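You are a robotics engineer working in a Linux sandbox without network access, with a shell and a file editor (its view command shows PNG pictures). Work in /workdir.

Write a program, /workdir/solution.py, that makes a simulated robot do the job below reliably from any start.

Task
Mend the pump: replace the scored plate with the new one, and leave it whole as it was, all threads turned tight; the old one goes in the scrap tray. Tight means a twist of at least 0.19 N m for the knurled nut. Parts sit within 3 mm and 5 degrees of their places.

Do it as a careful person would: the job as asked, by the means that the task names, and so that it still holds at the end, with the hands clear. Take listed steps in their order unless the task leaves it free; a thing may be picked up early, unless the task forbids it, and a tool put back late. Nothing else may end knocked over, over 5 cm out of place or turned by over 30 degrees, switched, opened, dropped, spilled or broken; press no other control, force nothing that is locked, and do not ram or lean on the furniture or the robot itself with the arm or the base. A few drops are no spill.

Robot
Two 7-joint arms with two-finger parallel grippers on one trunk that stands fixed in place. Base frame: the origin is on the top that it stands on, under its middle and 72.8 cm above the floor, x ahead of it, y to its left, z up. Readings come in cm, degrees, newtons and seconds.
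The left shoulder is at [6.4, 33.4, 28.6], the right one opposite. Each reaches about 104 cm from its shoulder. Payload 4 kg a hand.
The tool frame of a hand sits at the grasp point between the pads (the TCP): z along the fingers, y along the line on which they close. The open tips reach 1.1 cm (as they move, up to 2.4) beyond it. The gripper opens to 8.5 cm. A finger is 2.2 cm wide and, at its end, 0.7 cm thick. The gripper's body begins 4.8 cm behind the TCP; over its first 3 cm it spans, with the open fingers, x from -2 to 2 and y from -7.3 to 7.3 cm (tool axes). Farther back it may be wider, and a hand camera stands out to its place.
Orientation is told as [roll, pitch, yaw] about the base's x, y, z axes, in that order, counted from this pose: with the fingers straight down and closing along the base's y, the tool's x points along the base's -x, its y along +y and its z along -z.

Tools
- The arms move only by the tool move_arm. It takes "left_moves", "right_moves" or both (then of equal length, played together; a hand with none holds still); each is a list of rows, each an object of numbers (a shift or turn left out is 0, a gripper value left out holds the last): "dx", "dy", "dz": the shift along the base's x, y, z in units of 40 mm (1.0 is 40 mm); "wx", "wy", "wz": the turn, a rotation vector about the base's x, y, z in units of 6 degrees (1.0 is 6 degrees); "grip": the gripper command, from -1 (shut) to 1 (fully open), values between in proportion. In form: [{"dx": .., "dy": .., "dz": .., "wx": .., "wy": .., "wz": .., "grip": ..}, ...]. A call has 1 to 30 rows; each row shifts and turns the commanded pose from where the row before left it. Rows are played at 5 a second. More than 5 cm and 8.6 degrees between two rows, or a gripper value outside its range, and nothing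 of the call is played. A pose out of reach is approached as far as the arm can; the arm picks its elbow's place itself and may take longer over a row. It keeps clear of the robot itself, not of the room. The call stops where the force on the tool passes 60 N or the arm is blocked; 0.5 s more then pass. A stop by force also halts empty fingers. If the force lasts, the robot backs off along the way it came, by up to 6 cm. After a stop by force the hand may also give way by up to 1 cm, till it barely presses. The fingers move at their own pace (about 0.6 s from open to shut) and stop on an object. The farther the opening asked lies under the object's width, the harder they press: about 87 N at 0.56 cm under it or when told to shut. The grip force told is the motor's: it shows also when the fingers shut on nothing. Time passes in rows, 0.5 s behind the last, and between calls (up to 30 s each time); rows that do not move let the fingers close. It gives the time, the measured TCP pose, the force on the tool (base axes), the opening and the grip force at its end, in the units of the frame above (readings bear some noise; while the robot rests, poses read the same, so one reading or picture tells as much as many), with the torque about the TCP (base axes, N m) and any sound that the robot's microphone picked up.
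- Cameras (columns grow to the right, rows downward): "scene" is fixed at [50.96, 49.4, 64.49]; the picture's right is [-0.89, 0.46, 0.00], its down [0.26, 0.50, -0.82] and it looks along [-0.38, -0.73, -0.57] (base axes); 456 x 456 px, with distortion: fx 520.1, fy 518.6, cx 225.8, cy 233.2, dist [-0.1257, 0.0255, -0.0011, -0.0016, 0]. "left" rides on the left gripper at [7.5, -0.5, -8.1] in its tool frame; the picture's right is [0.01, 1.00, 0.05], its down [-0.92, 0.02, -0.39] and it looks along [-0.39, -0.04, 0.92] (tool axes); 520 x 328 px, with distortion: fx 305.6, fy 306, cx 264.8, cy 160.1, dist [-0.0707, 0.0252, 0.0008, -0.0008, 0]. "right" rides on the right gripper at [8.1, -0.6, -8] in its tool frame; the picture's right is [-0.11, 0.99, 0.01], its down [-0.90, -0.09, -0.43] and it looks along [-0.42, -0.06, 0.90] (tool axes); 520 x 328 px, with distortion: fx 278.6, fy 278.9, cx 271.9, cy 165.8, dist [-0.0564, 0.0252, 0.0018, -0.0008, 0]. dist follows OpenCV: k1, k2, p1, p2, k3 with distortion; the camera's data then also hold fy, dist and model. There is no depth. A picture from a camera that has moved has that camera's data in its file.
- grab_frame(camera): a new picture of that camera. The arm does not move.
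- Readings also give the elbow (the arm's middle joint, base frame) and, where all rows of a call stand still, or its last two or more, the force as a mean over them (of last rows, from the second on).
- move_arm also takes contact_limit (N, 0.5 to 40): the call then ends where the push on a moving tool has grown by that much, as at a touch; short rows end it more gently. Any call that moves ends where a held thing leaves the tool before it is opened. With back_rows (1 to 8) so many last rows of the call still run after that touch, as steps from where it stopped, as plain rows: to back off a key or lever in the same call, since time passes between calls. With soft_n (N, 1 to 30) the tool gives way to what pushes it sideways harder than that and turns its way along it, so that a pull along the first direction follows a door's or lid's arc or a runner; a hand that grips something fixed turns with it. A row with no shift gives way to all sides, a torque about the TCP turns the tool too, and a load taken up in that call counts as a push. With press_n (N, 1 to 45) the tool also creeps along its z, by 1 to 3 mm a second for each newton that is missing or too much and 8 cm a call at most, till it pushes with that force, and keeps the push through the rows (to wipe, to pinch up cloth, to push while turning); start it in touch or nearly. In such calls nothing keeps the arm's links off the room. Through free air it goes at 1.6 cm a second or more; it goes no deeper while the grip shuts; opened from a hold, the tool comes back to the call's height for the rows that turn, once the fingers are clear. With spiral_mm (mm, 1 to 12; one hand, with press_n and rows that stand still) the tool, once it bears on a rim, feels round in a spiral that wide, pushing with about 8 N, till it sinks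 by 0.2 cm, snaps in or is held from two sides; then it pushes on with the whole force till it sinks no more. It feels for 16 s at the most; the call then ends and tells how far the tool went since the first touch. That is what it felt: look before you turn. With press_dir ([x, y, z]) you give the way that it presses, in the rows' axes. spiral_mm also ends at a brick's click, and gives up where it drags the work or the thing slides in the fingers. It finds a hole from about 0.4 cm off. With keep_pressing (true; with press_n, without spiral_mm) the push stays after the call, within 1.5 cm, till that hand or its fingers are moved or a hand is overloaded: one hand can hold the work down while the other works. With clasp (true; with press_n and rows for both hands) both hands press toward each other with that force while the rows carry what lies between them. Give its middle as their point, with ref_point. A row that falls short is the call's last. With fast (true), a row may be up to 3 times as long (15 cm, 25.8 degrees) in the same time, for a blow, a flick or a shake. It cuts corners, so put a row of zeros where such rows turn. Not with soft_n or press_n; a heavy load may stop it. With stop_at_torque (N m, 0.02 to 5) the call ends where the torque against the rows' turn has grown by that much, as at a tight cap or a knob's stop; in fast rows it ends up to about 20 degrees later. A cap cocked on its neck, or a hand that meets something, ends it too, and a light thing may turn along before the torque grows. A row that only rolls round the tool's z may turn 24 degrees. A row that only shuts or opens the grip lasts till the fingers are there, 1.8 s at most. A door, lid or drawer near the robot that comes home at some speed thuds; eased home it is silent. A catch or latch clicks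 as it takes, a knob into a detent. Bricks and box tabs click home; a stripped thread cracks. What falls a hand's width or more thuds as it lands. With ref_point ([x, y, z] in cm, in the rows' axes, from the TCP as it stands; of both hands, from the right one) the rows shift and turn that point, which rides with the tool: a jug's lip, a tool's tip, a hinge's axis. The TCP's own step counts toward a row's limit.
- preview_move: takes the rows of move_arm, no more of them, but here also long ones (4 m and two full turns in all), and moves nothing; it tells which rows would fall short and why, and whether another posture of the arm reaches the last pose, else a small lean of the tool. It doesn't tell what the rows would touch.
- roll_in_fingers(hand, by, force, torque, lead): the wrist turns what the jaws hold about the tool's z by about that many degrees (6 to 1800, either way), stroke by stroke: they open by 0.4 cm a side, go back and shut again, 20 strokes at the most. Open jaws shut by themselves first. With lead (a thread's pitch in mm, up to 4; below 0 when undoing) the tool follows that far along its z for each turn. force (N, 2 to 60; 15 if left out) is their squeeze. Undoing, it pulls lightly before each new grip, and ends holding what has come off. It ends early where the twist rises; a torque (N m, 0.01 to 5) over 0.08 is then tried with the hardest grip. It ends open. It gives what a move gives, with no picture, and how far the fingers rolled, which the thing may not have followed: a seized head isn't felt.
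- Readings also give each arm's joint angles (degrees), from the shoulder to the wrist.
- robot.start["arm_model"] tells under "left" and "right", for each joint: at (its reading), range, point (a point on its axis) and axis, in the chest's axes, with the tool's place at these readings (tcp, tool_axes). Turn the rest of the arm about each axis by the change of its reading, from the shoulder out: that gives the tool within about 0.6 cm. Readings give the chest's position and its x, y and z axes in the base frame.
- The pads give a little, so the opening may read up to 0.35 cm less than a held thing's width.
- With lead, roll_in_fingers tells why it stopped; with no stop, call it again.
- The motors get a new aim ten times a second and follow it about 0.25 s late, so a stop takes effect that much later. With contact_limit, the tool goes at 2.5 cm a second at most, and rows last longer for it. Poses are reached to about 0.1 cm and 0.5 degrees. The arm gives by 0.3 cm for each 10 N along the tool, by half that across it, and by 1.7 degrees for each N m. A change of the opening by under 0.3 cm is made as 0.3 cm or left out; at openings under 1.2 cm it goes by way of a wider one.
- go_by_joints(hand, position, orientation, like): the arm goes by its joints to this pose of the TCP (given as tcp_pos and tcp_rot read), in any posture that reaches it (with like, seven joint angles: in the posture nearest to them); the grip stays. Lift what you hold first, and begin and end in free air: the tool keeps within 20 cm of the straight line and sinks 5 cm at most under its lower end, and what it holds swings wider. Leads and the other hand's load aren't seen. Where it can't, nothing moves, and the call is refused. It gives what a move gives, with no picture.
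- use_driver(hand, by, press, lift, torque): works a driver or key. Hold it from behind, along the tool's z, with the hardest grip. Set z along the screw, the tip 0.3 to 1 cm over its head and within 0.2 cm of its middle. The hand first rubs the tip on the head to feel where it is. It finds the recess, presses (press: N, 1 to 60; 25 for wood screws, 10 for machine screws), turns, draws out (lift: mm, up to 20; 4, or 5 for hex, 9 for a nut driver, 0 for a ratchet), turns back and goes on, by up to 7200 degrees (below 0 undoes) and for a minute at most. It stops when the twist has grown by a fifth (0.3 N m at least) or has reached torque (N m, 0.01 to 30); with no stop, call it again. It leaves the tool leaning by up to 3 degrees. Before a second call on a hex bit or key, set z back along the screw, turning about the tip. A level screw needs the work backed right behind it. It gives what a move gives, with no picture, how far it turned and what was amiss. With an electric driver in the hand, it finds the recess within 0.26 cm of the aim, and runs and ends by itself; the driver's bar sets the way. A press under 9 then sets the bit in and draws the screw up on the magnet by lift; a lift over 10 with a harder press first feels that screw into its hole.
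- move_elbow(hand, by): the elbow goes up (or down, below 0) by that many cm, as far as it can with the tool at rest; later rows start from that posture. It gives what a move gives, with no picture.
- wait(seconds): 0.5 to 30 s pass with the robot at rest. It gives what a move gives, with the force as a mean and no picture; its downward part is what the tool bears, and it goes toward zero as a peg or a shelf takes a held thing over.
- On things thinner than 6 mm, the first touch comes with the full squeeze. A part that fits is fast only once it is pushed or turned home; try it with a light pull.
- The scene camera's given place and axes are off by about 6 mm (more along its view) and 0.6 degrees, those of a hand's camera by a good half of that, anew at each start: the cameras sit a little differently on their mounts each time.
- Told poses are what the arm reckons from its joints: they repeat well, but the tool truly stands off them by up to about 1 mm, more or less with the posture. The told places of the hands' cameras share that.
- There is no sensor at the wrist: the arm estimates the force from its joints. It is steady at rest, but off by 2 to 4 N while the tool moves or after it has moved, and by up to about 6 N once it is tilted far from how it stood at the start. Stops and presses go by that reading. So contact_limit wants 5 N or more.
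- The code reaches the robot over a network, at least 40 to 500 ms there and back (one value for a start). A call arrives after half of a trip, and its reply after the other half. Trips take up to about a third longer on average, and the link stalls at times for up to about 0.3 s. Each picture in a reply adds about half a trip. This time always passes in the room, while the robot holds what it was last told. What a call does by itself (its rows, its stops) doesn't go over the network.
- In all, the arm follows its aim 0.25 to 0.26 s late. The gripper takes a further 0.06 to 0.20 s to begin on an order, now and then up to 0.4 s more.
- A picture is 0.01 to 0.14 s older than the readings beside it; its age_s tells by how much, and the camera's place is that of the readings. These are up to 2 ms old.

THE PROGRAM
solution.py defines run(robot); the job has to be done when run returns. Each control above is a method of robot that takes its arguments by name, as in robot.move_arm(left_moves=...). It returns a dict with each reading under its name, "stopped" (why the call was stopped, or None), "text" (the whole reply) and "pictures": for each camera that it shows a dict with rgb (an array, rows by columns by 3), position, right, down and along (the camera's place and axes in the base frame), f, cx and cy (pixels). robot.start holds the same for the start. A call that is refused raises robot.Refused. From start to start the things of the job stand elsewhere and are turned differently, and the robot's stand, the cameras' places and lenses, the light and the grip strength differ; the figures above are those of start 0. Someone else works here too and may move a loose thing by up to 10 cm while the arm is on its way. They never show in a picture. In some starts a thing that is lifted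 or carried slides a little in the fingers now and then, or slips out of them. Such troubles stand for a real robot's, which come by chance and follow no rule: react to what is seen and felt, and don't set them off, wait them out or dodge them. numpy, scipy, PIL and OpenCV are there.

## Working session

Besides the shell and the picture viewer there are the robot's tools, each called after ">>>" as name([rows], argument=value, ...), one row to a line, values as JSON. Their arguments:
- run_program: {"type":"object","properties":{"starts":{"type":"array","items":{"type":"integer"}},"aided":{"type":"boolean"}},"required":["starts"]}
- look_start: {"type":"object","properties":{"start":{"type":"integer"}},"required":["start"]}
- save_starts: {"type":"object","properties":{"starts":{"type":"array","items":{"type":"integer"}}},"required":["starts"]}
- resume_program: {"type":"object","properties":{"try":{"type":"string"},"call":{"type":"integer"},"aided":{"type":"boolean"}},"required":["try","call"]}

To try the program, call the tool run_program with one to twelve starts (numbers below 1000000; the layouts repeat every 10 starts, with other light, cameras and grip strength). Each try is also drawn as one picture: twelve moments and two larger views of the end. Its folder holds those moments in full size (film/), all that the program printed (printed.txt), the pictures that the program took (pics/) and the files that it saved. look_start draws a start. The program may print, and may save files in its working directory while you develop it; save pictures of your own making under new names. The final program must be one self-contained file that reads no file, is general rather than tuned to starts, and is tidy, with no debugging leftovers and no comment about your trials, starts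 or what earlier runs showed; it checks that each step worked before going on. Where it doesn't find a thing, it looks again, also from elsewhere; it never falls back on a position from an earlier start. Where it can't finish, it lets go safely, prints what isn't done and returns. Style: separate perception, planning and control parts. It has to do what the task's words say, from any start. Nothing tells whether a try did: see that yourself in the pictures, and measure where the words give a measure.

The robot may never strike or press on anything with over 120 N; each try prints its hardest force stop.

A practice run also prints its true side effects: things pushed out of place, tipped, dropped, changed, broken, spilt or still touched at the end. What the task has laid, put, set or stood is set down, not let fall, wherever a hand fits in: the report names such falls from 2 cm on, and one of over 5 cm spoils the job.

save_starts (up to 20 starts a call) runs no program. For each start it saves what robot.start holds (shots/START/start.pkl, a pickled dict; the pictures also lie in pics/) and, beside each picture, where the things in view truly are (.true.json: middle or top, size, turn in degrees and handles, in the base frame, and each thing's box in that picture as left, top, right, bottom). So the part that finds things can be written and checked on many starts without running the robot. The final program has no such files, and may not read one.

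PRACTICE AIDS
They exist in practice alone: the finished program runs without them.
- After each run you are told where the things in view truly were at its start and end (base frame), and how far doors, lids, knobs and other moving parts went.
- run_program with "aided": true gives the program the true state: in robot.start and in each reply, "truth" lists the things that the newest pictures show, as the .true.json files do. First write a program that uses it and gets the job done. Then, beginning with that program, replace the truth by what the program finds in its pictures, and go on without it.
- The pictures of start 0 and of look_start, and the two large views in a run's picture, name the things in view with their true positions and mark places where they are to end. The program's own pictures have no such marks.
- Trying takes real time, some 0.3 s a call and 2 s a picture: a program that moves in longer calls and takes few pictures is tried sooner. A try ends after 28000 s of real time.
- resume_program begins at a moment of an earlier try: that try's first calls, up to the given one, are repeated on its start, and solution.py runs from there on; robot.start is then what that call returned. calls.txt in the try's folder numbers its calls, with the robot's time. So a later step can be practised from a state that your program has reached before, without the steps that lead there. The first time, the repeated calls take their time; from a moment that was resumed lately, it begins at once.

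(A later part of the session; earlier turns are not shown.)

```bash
            raise Mishap(f"the {nut.name} stays high on its stud")
''','Fitter')
sub('''def carried_along(part, before, tool):''','''def surely_over(readings, value, doubt):
    """Whether the last few readings lie over the value by more than their doubt, which is less for more of them."""
    return any(np.mean(readings[-count:]) > value + doubt / np.sqrt(count) for count in range(1, len(readings) + 1))


def carried_along(part, before, tool):''')
sub('''lowest, readings = arm.pose[2, 3] - 0.3, [0.0] * 5''','''lowest, readings = arm.pose[2, 3] - 0.3, []''')
sub('''surely_over(readings, 0.19, 0.35)''','''surely_over(readings, TIGHT, 0.35)''')
sub('''TIGHT = 0.19  # N m
''','')
sub('''STILL = {"dx": 0.0}
''','''STILL = {"dx": 0.0}
TIGHT = 0.19  # N m
''')
sub('''        if not self.held and self.scene.tray.pose is None:
            self.find_tray()''','''        if not self.held or self.scene.tray.pose is None:
            self.find_tray()''')
sub('''        with contextlib.suppress(Mishap, self.robot.Refused):
            if self.held:
                self.attempt(self.bring, self.held, "bench")''','''        with contextlib.suppress(Mishap, self.robot.Refused):
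            self.recover()
            if self.held:
                self.attempt(self.bring, self.held, "bench")''')
E
python dev/build.py && python dev/simplan.py 020 200 201 202 204 205 206 207 208 209; python dev/simplan.py 018 13; cat dev/dv.py
```

```text
200 station 0 left d=[0. 0.] coup:l26 firs:l18 seco:l26 cove:l33(10,10) seal:l32(15,15) idle:l19 driv:l23 gear:l11 scor:r68(20,20) new:r57(20,20) gear:l25 driv:l0 idle:l0 seal:l20(15,15) cove:l14(10,10) seco:l0 firs:l0 coup:l0 7s
201 station 0 left d=[0. 0.] coup:l33 firs:l26 seco:l26 cove:r51 seal:r49(15,15) idle:r39 driv:r38(15,15) gear:r21(5,5) scor:l25 new:l39(23,10) gear:l13(10,10) driv:l0 idle:l4 seal:r46(15,15) cove:r3 seco:r17 firs:r3 coup:r6 6s
202 station 31 left d=[5.4 0. ] coup:l19 firs:l17 seco:l18 cove:l39(5,5) seal:l19(5,5) idle:l13 driv:l11 gear:l29(5,5) scor:l10(5,5) new:l89(33,40) gear:l8(5,5) driv:l0 idle:l0 seal:l8(5,5) cove:l11(5,5) seco:l0 firs:l0 coup:l1 11s
204 station 0 left d=[0. 0.] coup:l25 firs:l23 seco:l27 cove:r73(10,10) seal:r39(10,10) idle:r34(15,15) driv:l46 gear:l20 scor:l13(5,5) new:r53(10,10) gear:r14(10,10) driv:l25 idle:l5 seal:r38(10,10) cove:r13(10,10) seco:r20(15,15) firs:l29 coup:l0 5s
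205 station 2 left d=[0. 0.] coup:l31 firs:l24 seco:l20 cove:r66(10,10) seal:r35(10,10) idle:r49(15,15) driv:r41(15,15) gear:r27(10,10) scor:l41(5,5) new:r89(10,10) gear:r15(10,10) driv:r20(15,15) idle:r25(15,15) seal:r14(10,10) cove:r13(10,10) seco:l25 firs:l9 coup:l0 6s
206 station 29 left d=[4.2 0. ] coup:l20 firs:l22 seco:l17 cove:l29 seal:l23 idle:l18 driv:l15 gear:l16 scor:l15(10,10) new:r183(34,25)>l25 gear:l1 driv:l0 idle:l0 seal:l0 cove:l0 seco:l0 firs:l0 coup:l0 8s
207 station 26 left d=[2.1 0. ] coup:l21 firs:l22 seco:l19 cove:l49(10,10) seal:l42(10,10) idle:l22 driv:l22 gear:l23(5,5) scor:r45(15,15) new:r33(12,15) gear:r23(10,10) driv:l26 idle:l0 seal:l18(10,10) cove:l19(10,10) seco:l0 firs:l0 coup:l0 8s
208 station 0 left d=[0. 0.] coup:l31 firs:l13 seco:l27 cove:l47(10,10) seal:l32(10,10) idle:l19 driv:l15 gear:l16 scor:r60(25,25) new:r77(21,20) gear:l25 driv:l0 idle:l0 seal:l13(10,10) cove:l13(10,10) seco:l0 firs:l0 coup:l0 7s
209 station 0 right d=[0. 0.] coup:r18 firs:r20 seco:r12 cove:r42 seal:r40(20,20) idle:r13 driv:r13 gear:r19 scor:r0 new:r49(21,25) gear:r0 driv:r0 idle:r1 seal:r28(20,20) cove:r15 seco:r0 firs:r0 coup:r0 10s
13 station 39 right d=[9. 0.] coup:r33(15,15) firs:r31 seco:r26 cove:r46(20,20) seal:r43(5,5) idle:r29 driv:r29 gear:r40(20,20) scor:l65(25,25) new:r62(5,5) gear:r29(20,20) driv:r0 idle:r0 seal:r9(5,5) cove:r28(20,20) seco:r1 firs:r8 coup:r19(15,15) 11s
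import sys; sys.path.insert(0,'/workdir/dev')
import build, main as M, numpy as np, cv2, json, glob, time, os
from main import *
from types import SimpleNamespace as NS
np.set_printoptions(precision=3,suppress=True,linewidth=170)
def pic(f):
    c=json.load(open(f[:-4]+'.json')); c['rgb']=cv2.imread(f)[...,::-1].copy(); return c
def truth(f):
    try: return json.load(open(f[:-4]+'.true.json')) or []
    except FileNotFoundError: return []
def tpose(t,h=None):
    return shift(*t['centre'][:2],t['centre'][2]-(h or t['size'][2])/2)@turn(z=t['yaw'])
def draw(view,items,around=(),sc=2,label=''):
    im=cv2.resize(view.picture['rgb'][...,::-1],None,fx=sc,fy=sc,interpolation=cv2.INTER_CUBIC).copy()
    cs,_=cv2.findContours(view.clear,cv2.RETR_LIST,cv2.CHAIN_APPROX_SIMPLE); cv2.drawContours(im,[(c*sc).astype(np.int32) for c in cs],-1,(255,128,0),1)
    for shape,pose in items:
        e=view.edges_of(shape,pose,[t for t in around if t.shape is not shape])
        if not len(e): continue
        p=view.project(apply(pose,e)); o=view.edge_offsets(p,1.5)
        for (u,v),d in zip(p[:,0],o): cv2.circle(im,(int((u+.5)*sc*16-8),int((v+.5)*sc*16-8)),12,(0,255,0) if abs(d)<0.8 else (0,0,255),-1,cv2.LINE_AA,4)
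    cv2.putText(im,label,(3,16),0,0.6,(0,255,255),1); return im
def crop(im,view,shape,pose,sc=2,size=480):
    p=view.project(apply(pose,shape.corners))*sc; c=(p.min(0)+p.max(0))/2; r=int(min(400,(p.max(0)-p.min(0)).max()/2*1.2+5))
    return cv2.resize(cv2.getRectSubPix(im,(2*r,2*r),tuple(map(float,np.clip(c,0,np.array(im.shape[1::-1])-1)))),(size,size),interpolation=cv2.INTER_AREA)
def mont(ims,cols,out='/workdir/dev/a.png'):
    H=max(i.shape[0] for i in ims); W=max(i.shape[1] for i in ims); rows=-(-len(ims)//cols); A=np.zeros((rows*H,cols*W,3),np.uint8)
    for k,im in enumerate(ims):
        r,c=divmod(k,cols); A[r*H:r*H+im.shape[0],c*W:c*W+im.shape[1]]=im
    cv2.imwrite(out,A)

import pickle
def Rof(rpy): return Rotation.from_euler('xyz',rpy,degrees=True).as_matrix()@np.diag([-1.,1,-1])
def load(run,opening=8.5,start=None):
    """views of an old run; the camera's place in the tool comes from the start's readings"""
    fs=sorted(glob.glob(run+'/pics/*.png')); out=[]
    st=pickle.load(open(f'shots/{start}/start.pkl','rb')) if start is not None else None
    for cam in ('left','right','scene'):
        ps=[(f,pic(f)) for f in fs if cam in f.split('/')[-1]]
        if not ps: continue
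        W=white_of([p for f,p in ps])
        if cam!='scene':
            if st: X=inverse(View(st['pictures'][cam],W).pose)@frame(Rof(st[cam+'_tcp_rot']),st[cam+'_tcp_pos'])
            else: c=View(ps[0][1],W).pose; X=inverse(c)@frame(Rof([0,0,0]),c[:3,3]+[8,0,-8.3])
        for f,p in ps:
            v=View(p,W) if cam=='scene' else View(p,W,tool=View(p,W).pose@X,opening=opening); v.f=f; v.cam=cam; out.append(v)
    return sorted(out,key=lambda v:v.f)

import shim
def view(run,f):
    if isinstance(f,int): f=glob.glob(f'{run}/pics/{f:03d}_*.png')[0]
    elif '/' not in f: f=f'{run}/pics/{f}'
    if os.path.exists(f[:-4]+'.pk'):
        w,c,t,o=pickle.load(open(f[:-4]+'.pk','rb'))
        if w is None:
            cam=f[:-4].split('_')[-1]; w=white_of([View(pic(g),None,c,*pickle.load(open(g[:-4]+'.pk','rb'))[2:]) for g in sorted(glob.glob(f'{run}/pics/*_{cam}.png')) if os.path.exists(g[:-4]+'.pk')][:4])
        v=View(pic(f),w,c,t,o); v.tool=t
    else: v=View(pic(f)); v.white=white_of([v])
    v.f=f; return v
def seen(run):
    out=[]
    with open(run+'/seen.pkl','rb') as f:
        while True:
            try: out.append(pickle.load(f))
            except EOFError: return out
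def T(f,name): return [t for t in truth(f) if t['name']==name and 'centre' in t]

def scene_at(run,n,name=None):
    """the scene as it was after picture n was used"""
    e=[x for x in seen(run) if int(x[0].split('_')[0])<=n and (name is None or x[1]==name or int(x[0].split('_')[0])<n)][-1]
    return scene_of(e)
def scene_of(e):
    sc=Scene(); sc.resize(e[3]); sc.tray.shape=tray_shape(20,12)
    for p in sc.parts.values(): p.state='lost'
    for nm,pose,st in e[4]:
        t=sc.parts.get(nm) or (sc.pump if nm=='pump' else sc.tray); t.pose=pose
        if st: t.state=st
    sc.level=sc.pump.pose[2,3]
    return sc
def show(items,cols=2,sc_=1.5):
    ims=[]
    for run,n in items:
        run='runs/'+run; sc=scene_at(run,n); v=view(run,n); th=sc.things([sc.tray])+sc.parts_that_are('held')
        ims.append(draw(v,[(t.shape,t.pose) for t in th],th,sc=sc_,label=f'{run[5:]} {n}'))
    mont(ims,cols)
```

```bash
cd /workdir && ls && wc -l src/*.py dev/shim.py && cat dev/shim.py && cat solution.py
```

```text
dev
pics
runs
shots
solution.py
src
start0
   125 src/p0_base.py
   290 src/p1_shapes.py
   282 src/p2_see.py
   481 src/p3_scene.py
   419 src/p4_plan.py
   738 src/p5_control.py
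   105 src/p6_job.py
   108 dev/shim.py
  2548 total
"""dev harness: wraps the program with logging"""
import sys, os, time, json, pickle, traceback, importlib.util, functools
import numpy as np, cv2
np.set_printoptions(precision=2,suppress=True,linewidth=200)
NAMES={'cover':'pump cover','coupling':'shaft coupling','first nut':'knurled nut','second nut':'knurled nut','pump':'pump base'}
def load():
    src=open('/workdir/dev/main.py').read(); open('prog.py','w').write(src)
    spec=importlib.util.spec_from_file_location('main','prog.py'); M=importlib.util.module_from_spec(spec); sys.modules['main']=M; spec.loader.exec_module(M); return M
class Stop(BaseException): pass
class R:
    """logging robot"""
    def __init__(s,robot): s.r=robot; s.start=robot.start; s.Refused=robot.Refused; s.t=robot.start.get('time',0); s.n=0; s.truth=[]; s.f=None; s.t0=time.time()
    def __getattr__(s,name):
        if name.startswith('__'): raise AttributeError(name)
        def call(**kw):
            s.n+=1
            try: r=getattr(s.r,name)(**kw)
            except s.Refused as e: print('      REFUSED',name,str(kw)[:200],e); raise
            s.t=r.get('time',s.t)
            if name=='grab_frame':
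                s.f=sorted((a for a in os.listdir('pics') if a.endswith('png')),key=lambda a:int(a.split('_')[0]))[-1]; s.truth=r.get('truth') or []
                if s.truth: json.dump(s.truth,open('pics/'+s.f[:-4]+'.true.json','w'))
            elif name=='preview_move':
                if 'fall short' in r['text']: print('      PREVIEW',r['text'][:400])
            else:
                h=kw.get('hand') or ('left' if 'left_moves' in kw else 'right' if 'right_moves' in kw else getattr(s,'_h','left')); h=h if isinstance(h,str) else 'left'; s._h=h
                rows=kw.get(h+'_moves',[]); o={k:v for k,v in kw.items() if not k.endswith('moves') and k not in('hand','position','orientation','like')}
                x=[k for k in r if 'reach' in k]
                print(f"      #{s.n} {s.t:.1f} {h[0]} {name if not rows else len(rows)} {o or ''}",np.array(r[h+'_tcp_pos']),np.array(r[h+'_tcp_rot']),'F',np.array(r[h+'_ft_force']).round(),'Mz',r[h+'_moment'][2],'w',r[h+'_grip_width'],r[h+'_gripper_force'],'q',np.round(r[h+'_joint angles']).astype(int),('STOP '+r['stopped'][:60]) if r['stopped'] else '',('HEARD '+str(r['heard'])) if r.get('heard') else '',x or '')
            r.pop('truth',None)
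            return r
        return call
def P(M,p): return f"({p[0,3]:.2f},{p[1,3]:.2f},{p[2,3]:.2f} h{M.heading(p):.1f} t{M.tilt(p):.1f})" if p is not None else 'None'
def instrument(M,rb,dump=True):
    def err(th):
        ts=[t for t in rb.truth if t['name']==NAMES.get(th.name,th.name) and 'centre' in t]
        if not ts or th.pose is None: return ''
        t=min(ts,key=lambda t:np.linalg.norm(t['centre']-th.centre)); per=getattr(getattr(th,'design',None),'period',360)
        return f"ERR {th.centre-t['centre']} yaw {(M.heading(th.pose)-t['yaw']+per/2)%per-per/2:.1f} truetilt {t.get('tilt')}"
    def wrap(cls,name,after=None,before=None):
        f=getattr(cls,name)
        @functools.wraps(f)
        def g(*a,**k):
            if before: before(*a,**k)
            t=time.process_time(); r=f(*a,**k)
            if after: after(r,time.process_time()-t,*a,**k)
            return r
        setattr(cls,name,g)
    sup=[]
    wrap(M,'fit',after=lambda r,t,*a,**k:sup.append(r.support))
    def S():
        o=f"{sup[0]:.2f}/{max(sup):.2f}/{sup[-1]:.2f}x{len(sup)}" if sup else '-'; sup.clear(); return o
    def nm(a): return a.name if hasattr(a,'name') else f"Move({a.cost:.0f},{a.hand},{a.place},{P(M,a.goal)})" if isinstance(a,M.Move) else P(M,a) if getattr(a,'shape',0)==(4,4) else '' if isinstance(a,M.View) else getattr(a,'__name__',None) or str(np.round(a,2) if isinstance(a,(float,np.ndarray)) else a)
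    def keep(sc,v,th):
        with open('seen.pkl','ab') as f: pickle.dump((rb.f,th.name,th.pose,sc.scale,[(t.name,t.pose,getattr(t,'state','')) for t in sc.things()+sc.parts_that_are('held')]),f)
    for n in ('spot','spot_held'):
        wrap(M.Scene,n,before=lambda *a,**k:sup.clear(),after=lambda r,t,sc,part,v,*a,n=n,**k:(print('   ',rb.f,n,part.name,r,S(),part.state,P(M,part.pose),f"rise {sc.rise_of(part):.2f}" if part.state=='seated' else '',err(part),f"{t:.1f}s"),keep(sc,v,part)))
    for n in ('spot_pump','shows_pump','pump_stands_flat'):
        wrap(M.Scene,n,before=lambda *a,**k:sup.clear(),after=lambda r,t,sc,v,n=n:(print('   ',rb.f,n,r,S(),P(M,sc.pump.pose),err(sc.pump),f"{t:.1f}s"),keep(sc,v,sc.pump)))
    wrap(M.Scene,'match_pump',after=lambda r,t,sc,*a:print('   ',rb.f,'match_pump',f"{r.support:.2f}",P(M,r.pose),f"{t:.1f}s"))
    wrap(M.Scene,'spot_tray',after=lambda r,t,sc,*a:print('   ',rb.f,'tray',r,P(M,sc.tray.pose),r and sc.tray.shape.corners.max(0)*2,[x for x in rb.truth if 'tray' in x['name']]))
    wrap(M.Scene,'sightings',after=lambda r,t,*a:print('    sightings',[P(M,p) for p in r],f"{t:.1f}s"))
    wrap(M,'calibrate',after=lambda r,t,*a:print('    calib',r[0][:3,3],M.rotation_between(np.eye(4),r[0]),P(M,r[1]),r[2]))
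    for n in ('move','station','slide'):
        if n!='slide': wrap(M.Planner,n,after=lambda r,t,pl,*a,n=n,**k:print('    plan',n,*[nm(x) for x in a[:2]],nm(r),f"{t:.1f}s"))
    def look(r,t,arm):
        pickle.dump((arm.white,arm.correction,arm.pose,arm.opening),open('pics/'+rb.f[:-4]+'.pk','wb'))
    wrap(M.Arm,'look',after=look)
    for cls,ns in ((M.Mover,'calibrate find find_pump find_tray look_at'),(M.Fitter,'pick put insert close_on slide_pump unscrew screw_down tighten comes_off')):
        for n in ns.split():
            if hasattr(cls,n): wrap(cls,n,before=lambda s,*a,n=n,**k:print(' ',n,*[nm(x) for x in a]))
    def step(s,f,*a):
        if dump: save(s,rb,f'state_{rb.n}.pkl')
        print(f"STEP #{rb.n} t={rb.t:.0f} real={time.time()-rb.t0:.0f},{__import__('resource').getrusage(0).ru_maxrss>>10}MB",nm(f),*[nm(x) for x in a])
        if rb.until and rb.until in ' '.join([nm(f),*[nm(x) for x in a]]): raise Stop()
    wrap(M.Fitter,'attempt',before=step)
    def mis(s,msg):
        Exception.__init__(s,msg); print(f'MISHAP #{rb.n}',msg); rb.mishaps+=1
        if rb.mishaps>rb.most: raise Stop()
    M.Mishap.__init__=mis
    M.View.__getstate__=lambda v:{k:x for k,x in v.__dict__.items() if k in('picture','white','told_pose','pose','clear')}
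    M.Shape.__reduce__=lambda s:(M.Shape,(s.prisms,))
    M.Design.__reduce__=lambda d:(design,([k for k,v in M.DESIGNS.items() if v is d][0],))
def design(k): return sys.modules['main'].DESIGNS[k]
import gzip
class Pk(pickle.Pickler):
    def persistent_id(s,o): return 'robot' if isinstance(o,R) else None
def save(rep,rb,f):
    ov=rep.overviews
    if rep.station is not None: rep.overviews=[]
    with gzip.open(f,'wb',1) as o: Pk(o).dump(rep)
    rep.overviews=ov
def restore(f,rb=None):
    class U(pickle.Unpickler):
        def persistent_load(s,i): return rb
    return U(gzip.open(f,'rb')).load()
def run(robot,until=None,most=12,resume=None,first=None):
    out=sys.stdout; sys.stdout=open('log.txt','w',buffering=1)
    M=load(); rb=R(robot); rb.until=until; rb.mishaps=0; rb.most=most; instrument(M,rb)
    try:
        if resume:
            rep=restore(resume,rb); rb.n=int(resume.split('_')[-1][:-4]); M.Repair.__init__=lambda s,r:s.__dict__.update(rep.__dict__)
            steps=M.Repair.steps
            M.Repair.steps=lambda s:(lambda L:L[[first in w[0] for w in L].index(True):])(steps(s))
        M.run(rb)
    except Stop: print('STOPPED BY HARNESS')
    except Exception: traceback.print_exc(file=sys.stdout)
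    print(f'END t={rb.t:.0f} real={time.time()-rb.t0:.0f}'); sys.stdout=out
import sys; sys.path.insert(0,'/workdir/dev'); import shim
def run(robot): shim.run(robot,most=14)
```

```bash
cd /workdir && cat src/p0_base.py src/p1_shapes.py
```

```text
"""Mend the gear pump: strip it, scrap the scored plate, and rebuild it round the new one.

The file has five parts: the shapes of the things, perception, planning, control, and the job.
Lengths are in cm and angles in degrees. A pose is a 4 x 4 matrix, in the base frame unless said
otherwise. A grasp is the tool's pose in the frame of the thing that it holds.
"""
import contextlib
import itertools
from dataclasses import dataclass, replace
from functools import cached_property

import cv2
import numpy as np
from scipy import ndimage
from scipy.optimize import least_squares
from scipy.spatial.transform import Rotation


# ======================================================================================
# Geometry
# ======================================================================================

UP = np.array([0.0, 0.0, 1.0])
SQUARE = np.array([[1.0, 1.0], [-1.0, 1.0], [-1.0, -1.0], [1.0, -1.0]])
FINGERS_DOWN = np.diag([1.0, -1.0, -1.0, 1.0])  # the tool upright, its camera toward +x


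def shift(x=0.0, y=0.0, z=0.0):
    """A translation; arrays give a stack of them."""
    offset = np.stack(np.broadcast_arrays(x, y, z), -1)
    pose = np.tile(np.eye(4), offset.shape[:-1] + (1, 1))
    pose[..., :3, 3] = offset
    return pose


def turn(x=0.0, y=0.0, z=0.0):
    """The rotation with this rotation vector; arrays give a stack of them."""
    vector = np.stack(np.broadcast_arrays(x, y, z), -1)
    pose = np.tile(np.eye(4), vector.shape[:-1] + (1, 1))
    matrices = Rotation.from_rotvec(vector.reshape(-1, 3), degrees=True).as_matrix()
    pose[..., :3, :3] = matrices.reshape(vector.shape[:-1] + (3, 3))
    return pose


def frame(axes, origin):
    pose = shift(*origin)
    pose[:3, :3] = axes
    return pose


def inverse(pose):
    return np.linalg.inv(pose)


def apply(pose, points):
    """The points as the pose, or each of a stack of poses, places them."""
    return points @ np.swapaxes(pose[..., :3, :3], -1, -2) + pose[..., None, :3, 3]


def nudged(pose, change):
    """The pose shifted and turned by six values in its own axes."""
    return pose @ shift(*change[:3]) @ turn(*change[3:6])


def rotation_between(start, end):
    return Rotation.from_matrix(end[:3, :3] @ start[:3, :3].T).as_rotvec(degrees=True)


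def difference(start, end):
    """How far two poses lie apart, and by what angle."""
    return length(end[:3, 3] - start[:3, 3]), length(rotation_between(start, end))


def between(start, end, shares):
    """Poses on the straight way from one pose to another."""
    poses = turn(*np.outer(rotation_between(start, end), shares)) @ start
    poses[:, :3, 3] = start[:3, 3] + np.outer(shares, end[:3, 3] - start[:3, 3])
    return poses


def length(vectors):
    return np.linalg.norm(vectors, axis=-1)


def unit(vectors):
    return vectors / np.maximum(length(vectors), 1e-9)[..., None]


def direction(angles):
    return np.stack([np.cos(np.radians(angles)), np.sin(np.radians(angles))], -1)


def bearing(vectors):
    return np.degrees(np.arctan2(vectors[..., 1], vectors[..., 0]))


def wrapped(angles):
    return (angles + 180) % 360 - 180


def heading(pose):
    """The turn about the vertical that is left when the pose is set upright."""
    return np.degrees(np.arctan2(pose[..., 1, 0] - pose[..., 0, 1], pose[..., 0, 0] + pose[..., 1, 1]))


def tilt(pose):
    return np.degrees(np.arccos(np.clip(pose[..., 2, 2], -1, 1)))


def at_height(points, z):
    return np.concatenate([points, np.broadcast_to(z, points.shape[:-1])[..., None]], -1)


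def lattice(xs, ys):
    return np.stack(np.meshgrid(xs, ys, indexing="ij"), -1)


def disc_of_points(radius, step):
    """Lattice points within the radius, the nearest to the middle first."""
    ticks = np.arange(-(radius // step), radius // step + 1) * step
    points = lattice(ticks, ticks).reshape(-1, 2)
    points = points[length(points) <= radius + 1e-6]
    return points[np.argsort(length(points), kind="stable")]


# ======================================================================================
# Shapes
# ======================================================================================

@dataclass
class Prism:
    """An upright prism over a convex outline. Without a colour it is a hole."""
    outline: np.ndarray
    low: float
    high: float
    colour: str = None
    bevel: float = 0.0  # of its upper rim
    radius: float = 0.0  # if it is a cylinder

    @cached_property
    def middle(self):
        return self.outline.mean(0)

    @cached_property
    def extent(self):
        return length(self.outline - self.middle).max()

    @cached_property
    def sides(self):
        return np.roll(self.outline, -1, 0) - self.outline

    @cached_property
    def outward(self):
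        return unit(self.sides[:, ::-1] * [1, -1])

    @cached_property
    def corners(self):
        return np.vstack([at_height(self.outline, z) for z in (self.low, self.high)])

    def scaled(self, scale):
        return Prism(self.outline * scale, self.low * scale, self.high * scale,
                     self.colour, self.bevel * scale, self.radius * scale)

    def placed(self, pose):
        """The prism as an upright pose places it."""
        return replace(self, outline=apply(pose, at_height(self.outline, 0.0))[:, :2],
                       low=self.low + pose[2, 3], high=self.high + pose[2, 3])

    def contains(self, points, margin):
        x, y, z = points.T
        leeway = margin - np.clip(z - self.high + self.bevel, 0, self.bevel)
        inside = ((z > self.low - margin) & (z < self.high + margin)
                  & ((x - self.middle[0]) ** 2 + (y - self.middle[1]) ** 2 < (self.extent + leeway) ** 2))
        if not self.radius:
            beyond = points[inside, :2] @ self.outward.T - (self.outward * self.outline).sum(1)
            inside[inside] = beyond.max(1) < leeway[inside]
        return inside

    def edges(self, spacing):
        """Points on its edges, and the way that the edge runs at each."""
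        if self.radius:
            count = max(16, int(2 * np.pi * self.radius / spacing))
            outward = direction(np.arange(count) * 360 / count)
            rim, feet = self.middle + outward * self.radius, np.zeros((0, 2))
        else:
            counts = np.maximum(length(self.sides) / spacing, 2).astype(int)
            outward = np.repeat(self.outward, counts, 0)
            rim = np.vstack([corner + np.outer((np.arange(count) + 0.5) / count, side)
                             for corner, side, count in zip(self.outline, self.sides, counts)])
            feet = self.outline[(self.outward * np.roll(self.outward, 1, 0)).sum(1) < 0.7]
        rims = [at_height(rim, self.low), at_height(rim, self.high - self.bevel)]
        if self.bevel:
            rims.append(at_height(rim - self.bevel * outward, self.high))
        uprights = self.uprights(feet, spacing)
        along = [at_height(outward[:, ::-1] * [-1, 1], 0.0)] * len(rims) + [np.tile(UP, (len(uprights), 1))]
        return np.vstack(rims + [uprights]), np.vstack(along)

    def uprights(self, feet, spacing):
        count = int((self.high - self.bevel - self.low) / spacing)
        levels = self.low + (np.arange(count) + 0.5) * spacing
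        return at_height(np.repeat(feet, count, 0), np.tile(levels, len(feet)))

    def limbs(self, eye, spacing):
        """Points on the two lines that bound a cylinder as seen from the eye."""
        toward = eye[:2] - self.middle
        if not self.radius or not self.colour or length(toward) < 3 * self.radius:
            return np.zeros((0, 3))
        half = np.degrees(np.arccos(self.radius / length(toward)))
        feet = self.middle + direction(bearing(toward) + np.array([-half, half])) * self.radius
        return self.uprights(feet, spacing)


def cylinder(diameter, low, high, colour=None, x=0.0, y=0.0, bevel=0.0):
    return Prism(direction(np.arange(0, 360, 30)) * diameter / 2 + [x, y], low, high, colour, bevel, diameter / 2)


def block(long, wide, low, high, colour, bevel=0.0):
    return Prism(SQUARE * [long / 2, wide / 2], low, high, colour, bevel)


def spokes(count, flank, low, high, colour):
    """Teeth or jaws round the z axis. The flank lists (radius, half width), from the root outward."""
    flank = np.array(flank)
    spoke = Prism(np.vstack([flank * [1, -1], flank[::-1]]), low, high, colour)
    return [spoke.placed(turn(z=360 * k / count)) for k in range(count)]


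class Shape:
    """A rigid thing made of prisms, with its origin under its middle."""
    SIGHT_STEPS = np.r_[0.06, 0.12, 0.2, np.arange(0.3, 2, 0.2), np.arange(2, 14, 0.45)]

    def __init__(self, prisms):
        self.prisms = prisms
        self.solids = [prism for prism in prisms if prism.colour]
        self.colour = self.solids[0].colour
        self.corners = np.vstack([prism.corners for prism in self.solids])
        self.radius = length(self.corners[:, :2]).max()
        self.height = self.corners[:, 2].max()
        self.middle = UP * self.height / 2
        self.spacing = 0.35 if self.radius > 4 else 0.2
        self.sketches = {}

    def contains(self, points, skin=0.01):
        flat = points.reshape(-1, 3)
        near = (flat[:, 2] < self.height) & (flat[:, 2] > 0) & (length(flat[:, :2]) < self.radius)
        if near.any():
            close = flat[near]
            inside = np.any([prism.contains(close, -skin) for prism in self.solids], 0)
            for prism in self.prisms:
                if not prism.colour:
                    inside[inside] = ~prism.contains(close[inside], skin)
            near[near] = inside
        return near.reshape(points.shape[:-1])

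    def hides(self, points, eye):
        rays = points[:, None] + unit(eye - points)[:, None] * self.SIGHT_STEPS[:, None]
        return self.contains(rays).any(1)

    @cached_property
    def edges(self):
        """The prisms' edges, but for those that lie flush in a face or inside the shape."""
        points, along = map(np.vstack, zip(*[prism.edges(self.spacing) for prism in self.prisms]))
        across = np.cross(along, UP)
        filled = sum(self.contains(points + 0.02 * (side * across + up * UP), 0).astype(int)
                     for side, up in direction(np.arange(22.5, 360, 45)))
        crease = (filled % 4 > 0) | (along @ UP > 0.5)
        return points[crease], along[crease]

    def edges_from(self, eye, count=None):
        """The edges that an eye in the shape's frame sees, as pairs of close points; or a sample of them."""
        limbs = np.vstack([prism.limbs(eye, self.spacing) for prism in self.prisms])
        points = np.vstack([self.edges[0], limbs])
        along = np.vstack([self.edges[1], np.tile(UP, (len(limbs), 1))])
        picked = np.linspace(0, len(points) - 1, count or len(points)).round().astype(int)
        picked = picked[~self.hides(points[picked], eye)]
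        return np.stack([points, points + 0.02 * along], 1)[picked]

    @cached_property
    def patches(self):
        """Points on the faces that have the shape's main colour."""
        ring = at_height(direction(np.arange(0, 360, 90)) * self.spacing, 0.0)
        points = []
        for prism in self.solids:
            if prism.colour == self.colour:
                level = (prism.low + prism.high) / 2
                spots = at_height(disc_of_points(self.radius, self.radius / 4), level)
                spots = spots[prism.contains(spots, 0) & self.contains(spots[:, None] + ring).all(1), :2]
                points += [at_height(spots, prism.low), at_height(spots, prism.high)]
                if prism.radius:
                    points.append(at_height(prism.outline, level))
        return np.vstack(points)

    def patches_from(self, eye):
        return self.patches[~self.hides(self.patches, eye)]

    def sketch_from(self, eye):
        """A few edges and patches as seen from about this direction."""
        key = tuple(np.round(6 * unit(eye - self.middle)))
        if key not in self.sketches:
            self.sketches[key] = self.edges_from(eye, 110 + 8 * len(self.prisms)), self.patches_from(eye)
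        return self.sketches[key]

    @cached_property
    def hull(self):
        """A sparse set of points all round the shape, for clearance checks."""
        points = np.vstack([self.corners, self.edges[0]])
        return points[np.unique(np.round(points / min(1.5, self.radius / 2)), axis=0, return_index=True)[1]]

    @cached_property
    def core(self):
        """The hull drawn in a little, so that a pose that is slightly off doesn't reach into a wall."""
        return self.hull - 0.3 * unit(self.hull - self.middle)


# The pump's design, at its nominal size. Its x axis runs from the drive gear to the idler.
STUD_X, AXLE_X = 5.67, 1.42
STUD_TOP, SHAFT_TOP, CASE_TOP, COVER_TOP = 8.58, 9.5, 5.55, 7.27
THREAD_PITCH, THREAD_LENGTH = 0.125, 0.87

PUMP_BASE = [
    block(17.97, 9.46, 0.12, 0.9, "green", bevel=0.29),
    block(14.05, 4.41, 0.9, 3.365, "grey", bevel=0.21),
    *[cylinder(0.92, 0.9, 1.04, "black", x, y) for x, y in SQUARE * [7.74, 3.59]],
    *[cylinder(0.75, 3.365, top, "grey", side * x, bevel=0.11)
      for x, top in ((STUD_X, STUD_TOP), (AXLE_X, 5.32)) for side in (-1, 1)],
]
GEAR = [
    cylinder(2.17, 0, 1.42, "black"),
    cylinder(1.51, 1.42, 3.085, "grey", bevel=0.13),
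    *spokes(10, [(1.03, 0.166), (1.43, 0.204), (1.665, 0.03)], 0, 1.42, "black"),
]
SHAFT = [cylinder(1.11, 3.085, 5.44, "grey", bevel=0.13)]
NUT = [cylinder(2.61, 0.54, 1.48, "brass", bevel=0.09), cylinder(1.4, 0, 0.54, "brass"), cylinder(0.88, 0, 1.48)]
COUPLING = [
    cylinder(2.44, 0.04, 2.42, "grey", bevel=0.09),
    cylinder(1.22, 0.04, 2.42),
    *spokes(3, [(0.715, 0.26), (1.12, 0.26)], 2.42, 3.04, "grey"),
]


@dataclass
class Design:
    """What a part is like, where it sits in the pump, and where the fingers take it."""
    prisms: list
    seat: np.ndarray  # its pose in the pump
    entry: float  # the level in the pump where it meets what it slides onto
    period: float  # the turn after which it looks the same
    width: float  # between the fingers
    grip_level: float = 0.08  # how far down the fingers go
    grip_top: float = 0.0  # where the cylinder ends that they hold
    pinch: float = 0.3  # how far behind the fingertips its axis crosses the pads
    tipped: tuple = ()  # the tilts that it can rest at on its side


def plate_design(wide, thick, bore, colour, level, entry):
    holes = [cylinder(diameter, 0, thick, x=side * x)
             for diameter, x in ((0.77, STUD_X), (bore, AXLE_X)) for side in (-1, 1)]
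    return Design([block(14.0, wide, 0, thick, colour), *holes], shift(z=level), entry, 180, wide)


DESIGNS = {  # from the bottom of the stack to its top
    "scored plate": plate_design(4.65, 0.61, 0.77, "brown", 3.39, STUD_TOP),
    "new plate": plate_design(4.65, 0.61, 0.77, "brass", 3.39, STUD_TOP),
    "gear case": plate_design(4.94, 1.48, 3.42, "grey", 4.05, STUD_TOP),
    "drive gear": Design(GEAR + SHAFT, shift(-AXLE_X, 0, 4.06), CASE_TOP, 36, 1.51, 1.65, 3.0, 0.7, (90, 105)),
    "idler gear": Design(GEAR, shift(AXLE_X, 0, 4.06) @ turn(z=18), CASE_TOP, 36, 1.51, 1.65, 3.0, 0.7, (90, 118)),
    "seal plate": plate_design(5.22, 0.51, 1.55, "orange", 5.57, SHAFT_TOP),
    "cover": plate_design(5.5, 1.095, 1.55, "green", 6.14, SHAFT_TOP),
    "first nut": Design(NUT, shift(STUD_X, 0, COVER_TOP), STUD_TOP, 15, 2.61, 0.5, 1.48, 0.5, (90, 50)),
    "second nut": Design(NUT, shift(-STUD_X, 0, COVER_TOP), STUD_TOP, 15, 2.61, 0.5, 1.48, 0.5, (90, 50)),
    "coupling": Design(COUPLING, shift(-AXLE_X, 0, COVER_TOP), SHAFT_TOP, 120, 2.44, 0.5, 2.42, 0.8, (90,)),
}


TRAY_HEIGHT, TRAY_WALL = 3.4, 0.3


def tray_shape(long, wide):
    """An open box. Its walls are prisms of their own, so that a map of heights shows its inside."""
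    walls = [block(span, TRAY_WALL, 0, TRAY_HEIGHT, "red").placed(turn(z=90 * k) @ shift(y=(other - TRAY_WALL) / 2))
             for k, (span, other) in enumerate([(long, wide), (wide, long)] * 2)]
    return Shape([block(long, wide, 0, TRAY_WALL, "red"), *walls])


# The robot. Its arms stand on two columns, and a pole between them leans back.
COLUMNS = {"left": np.array([6.0, 33.0]), "right": np.array([6.0, -33.0])}
SHOULDER_LEVEL, UPPER_ARM, FOREARM, WRIST_TO_TCP = 28.6, 42.08, 31.43, 30.95
FULLY_OPEN, NEARLY_SHUT = 8.5, 0.8
NO_LOAD = np.zeros((0, 3))
TRUNK = [
    *[cylinder(diameter, 0, height, "grey", *column)
      for column in COLUMNS.values() for diameter, height in ((10.4, 150), (14.6, 2))],
    cylinder(11.4, 0, 5, "black"),
    block(20, 5.6, 0, 10, "black").placed(shift(-2.5)),
    *[cylinder(5.6, 0, 150, "black", x) for x in range(-15, 1, 3)],
]


def fingertip(opening):
    """How far the fingertips reach beyond the TCP at this opening."""
    return 1.1 + 0.922 * (np.sqrt(5.71 ** 2 - (opening / 2 - 0.49) ** 2) - 4.3)


def finger_pieces(opening):
    """The fingers and their links as convex bodies in the tool's frame, each with eight corners."""
    inner, tip = opening / 2, fingertip(opening)
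    sections = [np.array([(x, y, z) for x in (-half, half) for y in span]) for half, span, z in (
        (1.1, (inner, inner + 0.7), tip),
        (1.1, (inner, inner + 1.1), tip - 1.9),
        (1.1, (inner, inner + 2.0), tip - 3.8),
        (1.5, (inner, inner + 3.1), tip - 5.0),
        (2.0, (0.0, 6.4 + 0.1 * opening), -5.5))]
    return [np.vstack(pair) * [1, side, 1] for pair in zip(sections, sections[1:]) for side in (1, -1)]
```

```bash
cd /workdir && cat src/p6_job.py
```

```text
# ======================================================================================
# The job
# ======================================================================================

STRIP_ORDER = ["coupling", "first nut", "second nut", "cover", "seal plate", "idler gear", "drive gear", "gear case"]


class Repair(Fitter):
    """The steps of the repair."""

    def __init__(self, robot):
        super().__init__(robot)
        self.home = self.station = None

    def find_things(self):
        scene = self.scene
        if scene.pump.pose is None:
            self.find_pump()
        self.use(self.planner.station().hand or self.arm.hand)
        self.home = scene.pump.pose
        self.find_tray()
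        new_plate = scene.parts["new plate"]
        self.find(new_plate)
        new_plate.pose = new_plate.twin_near(new_plate.pose, scene.pump.pose)
        scene.map_bench(self.overviews, scene.things([new_plate]))

    def set_up(self):
        """Stand the pump where one hand can work on it, and keep room on the bench for its parts."""
        self.station = self.planner.station()
        if not np.isfinite(self.station.cost):
            self.station = Move(0, self.arm.hand, goal=self.home)
        self.take_station()
        self.reserve_room(self.station.hand)

    def reserve_room(self, hand):
        """The parts that can roll get the best places, unless that leaves no room for a plate."""
        places = {"scored plate": "tray", "new plate": "seat"}
        errands = [(part, places.get(name, "bench")) for name, part in self.scene.parts.items()]
        if not self.planner.reserve(sorted(errands, key=lambda errand: not errand[0].is_round), hand):
            self.planner.reserve([errand for errand in errands if not errand[0].is_round], hand)

    def take_station(self):
        self.slide_pump(self.station.goal)
        self.use(self.station.hand)

    def take_off(self, part):
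        if part.is_nut and not self.held:
            self.take_station()
        self.bring(part, "bench")
        self.planner.reserved.pop(part, None)

    def scrap(self, part):
        if not self.held or self.scene.tray.pose is None:
            self.find_tray()
        self.bring(part, "tray")
        self.find_tray()
        if not self.scene.is_at(part, "tray"):
            raise Mishap(f"the {part.name} isn't in the tray")

    def fit(self, part):
        self.planner.reserved.clear()
        self.bring(part, "seat")
        if part.is_nut:
            self.take_station()
            self.tighten(part)

    def steps(self):
        parts = self.scene.parts
        return [
            ("look round", self.survey),
            ("find the pump, the scrap tray and the new plate", self.find_things),
            ("make room for the work", self.set_up),
            *[(f"take off the {name}", self.take_off, parts[name]) for name in STRIP_ORDER],
            ("put the scored plate in the scrap tray", self.scrap, parts["scored plate"]),
            *[(f"fit the {name}", self.fit, parts[name]) for name in ["new plate", *reversed(STRIP_ORDER)]],
            ("stand the pump where it stood", lambda: self.slide_pump(self.home)),
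            ("draw the hand back", self.withdraw),
        ]

    def give_up(self):
        """Set down what is held, on the bench or else right here, and draw the hand back."""
        with contextlib.suppress(Mishap, self.robot.Refused):
            self.recover()
            if self.held:
                self.attempt(self.bring, self.held, "bench")
        with contextlib.suppress(Mishap, self.robot.Refused):
            if self.held:
                self.arm.feel_to(shift(z=-self.arm.pose[2, 3]) @ self.arm.pose)
                self.let_go(self.held)
        with contextlib.suppress(Mishap, self.robot.Refused):
            if self.arm:
                self.attempt(self.withdraw)


def run(robot):
    repair = Repair(robot)
    steps = repair.steps()
    for done, (_, *step) in enumerate(steps):
        try:
            repair.attempt(*step)
        except (Mishap, robot.Refused) as trouble:
            repair.give_up()
            print(f"Stopped, as {trouble}. Not done: " + "; ".join(words for words, *_ in steps[done:]) + ".")
            return
    print("The pump is mended.")
```

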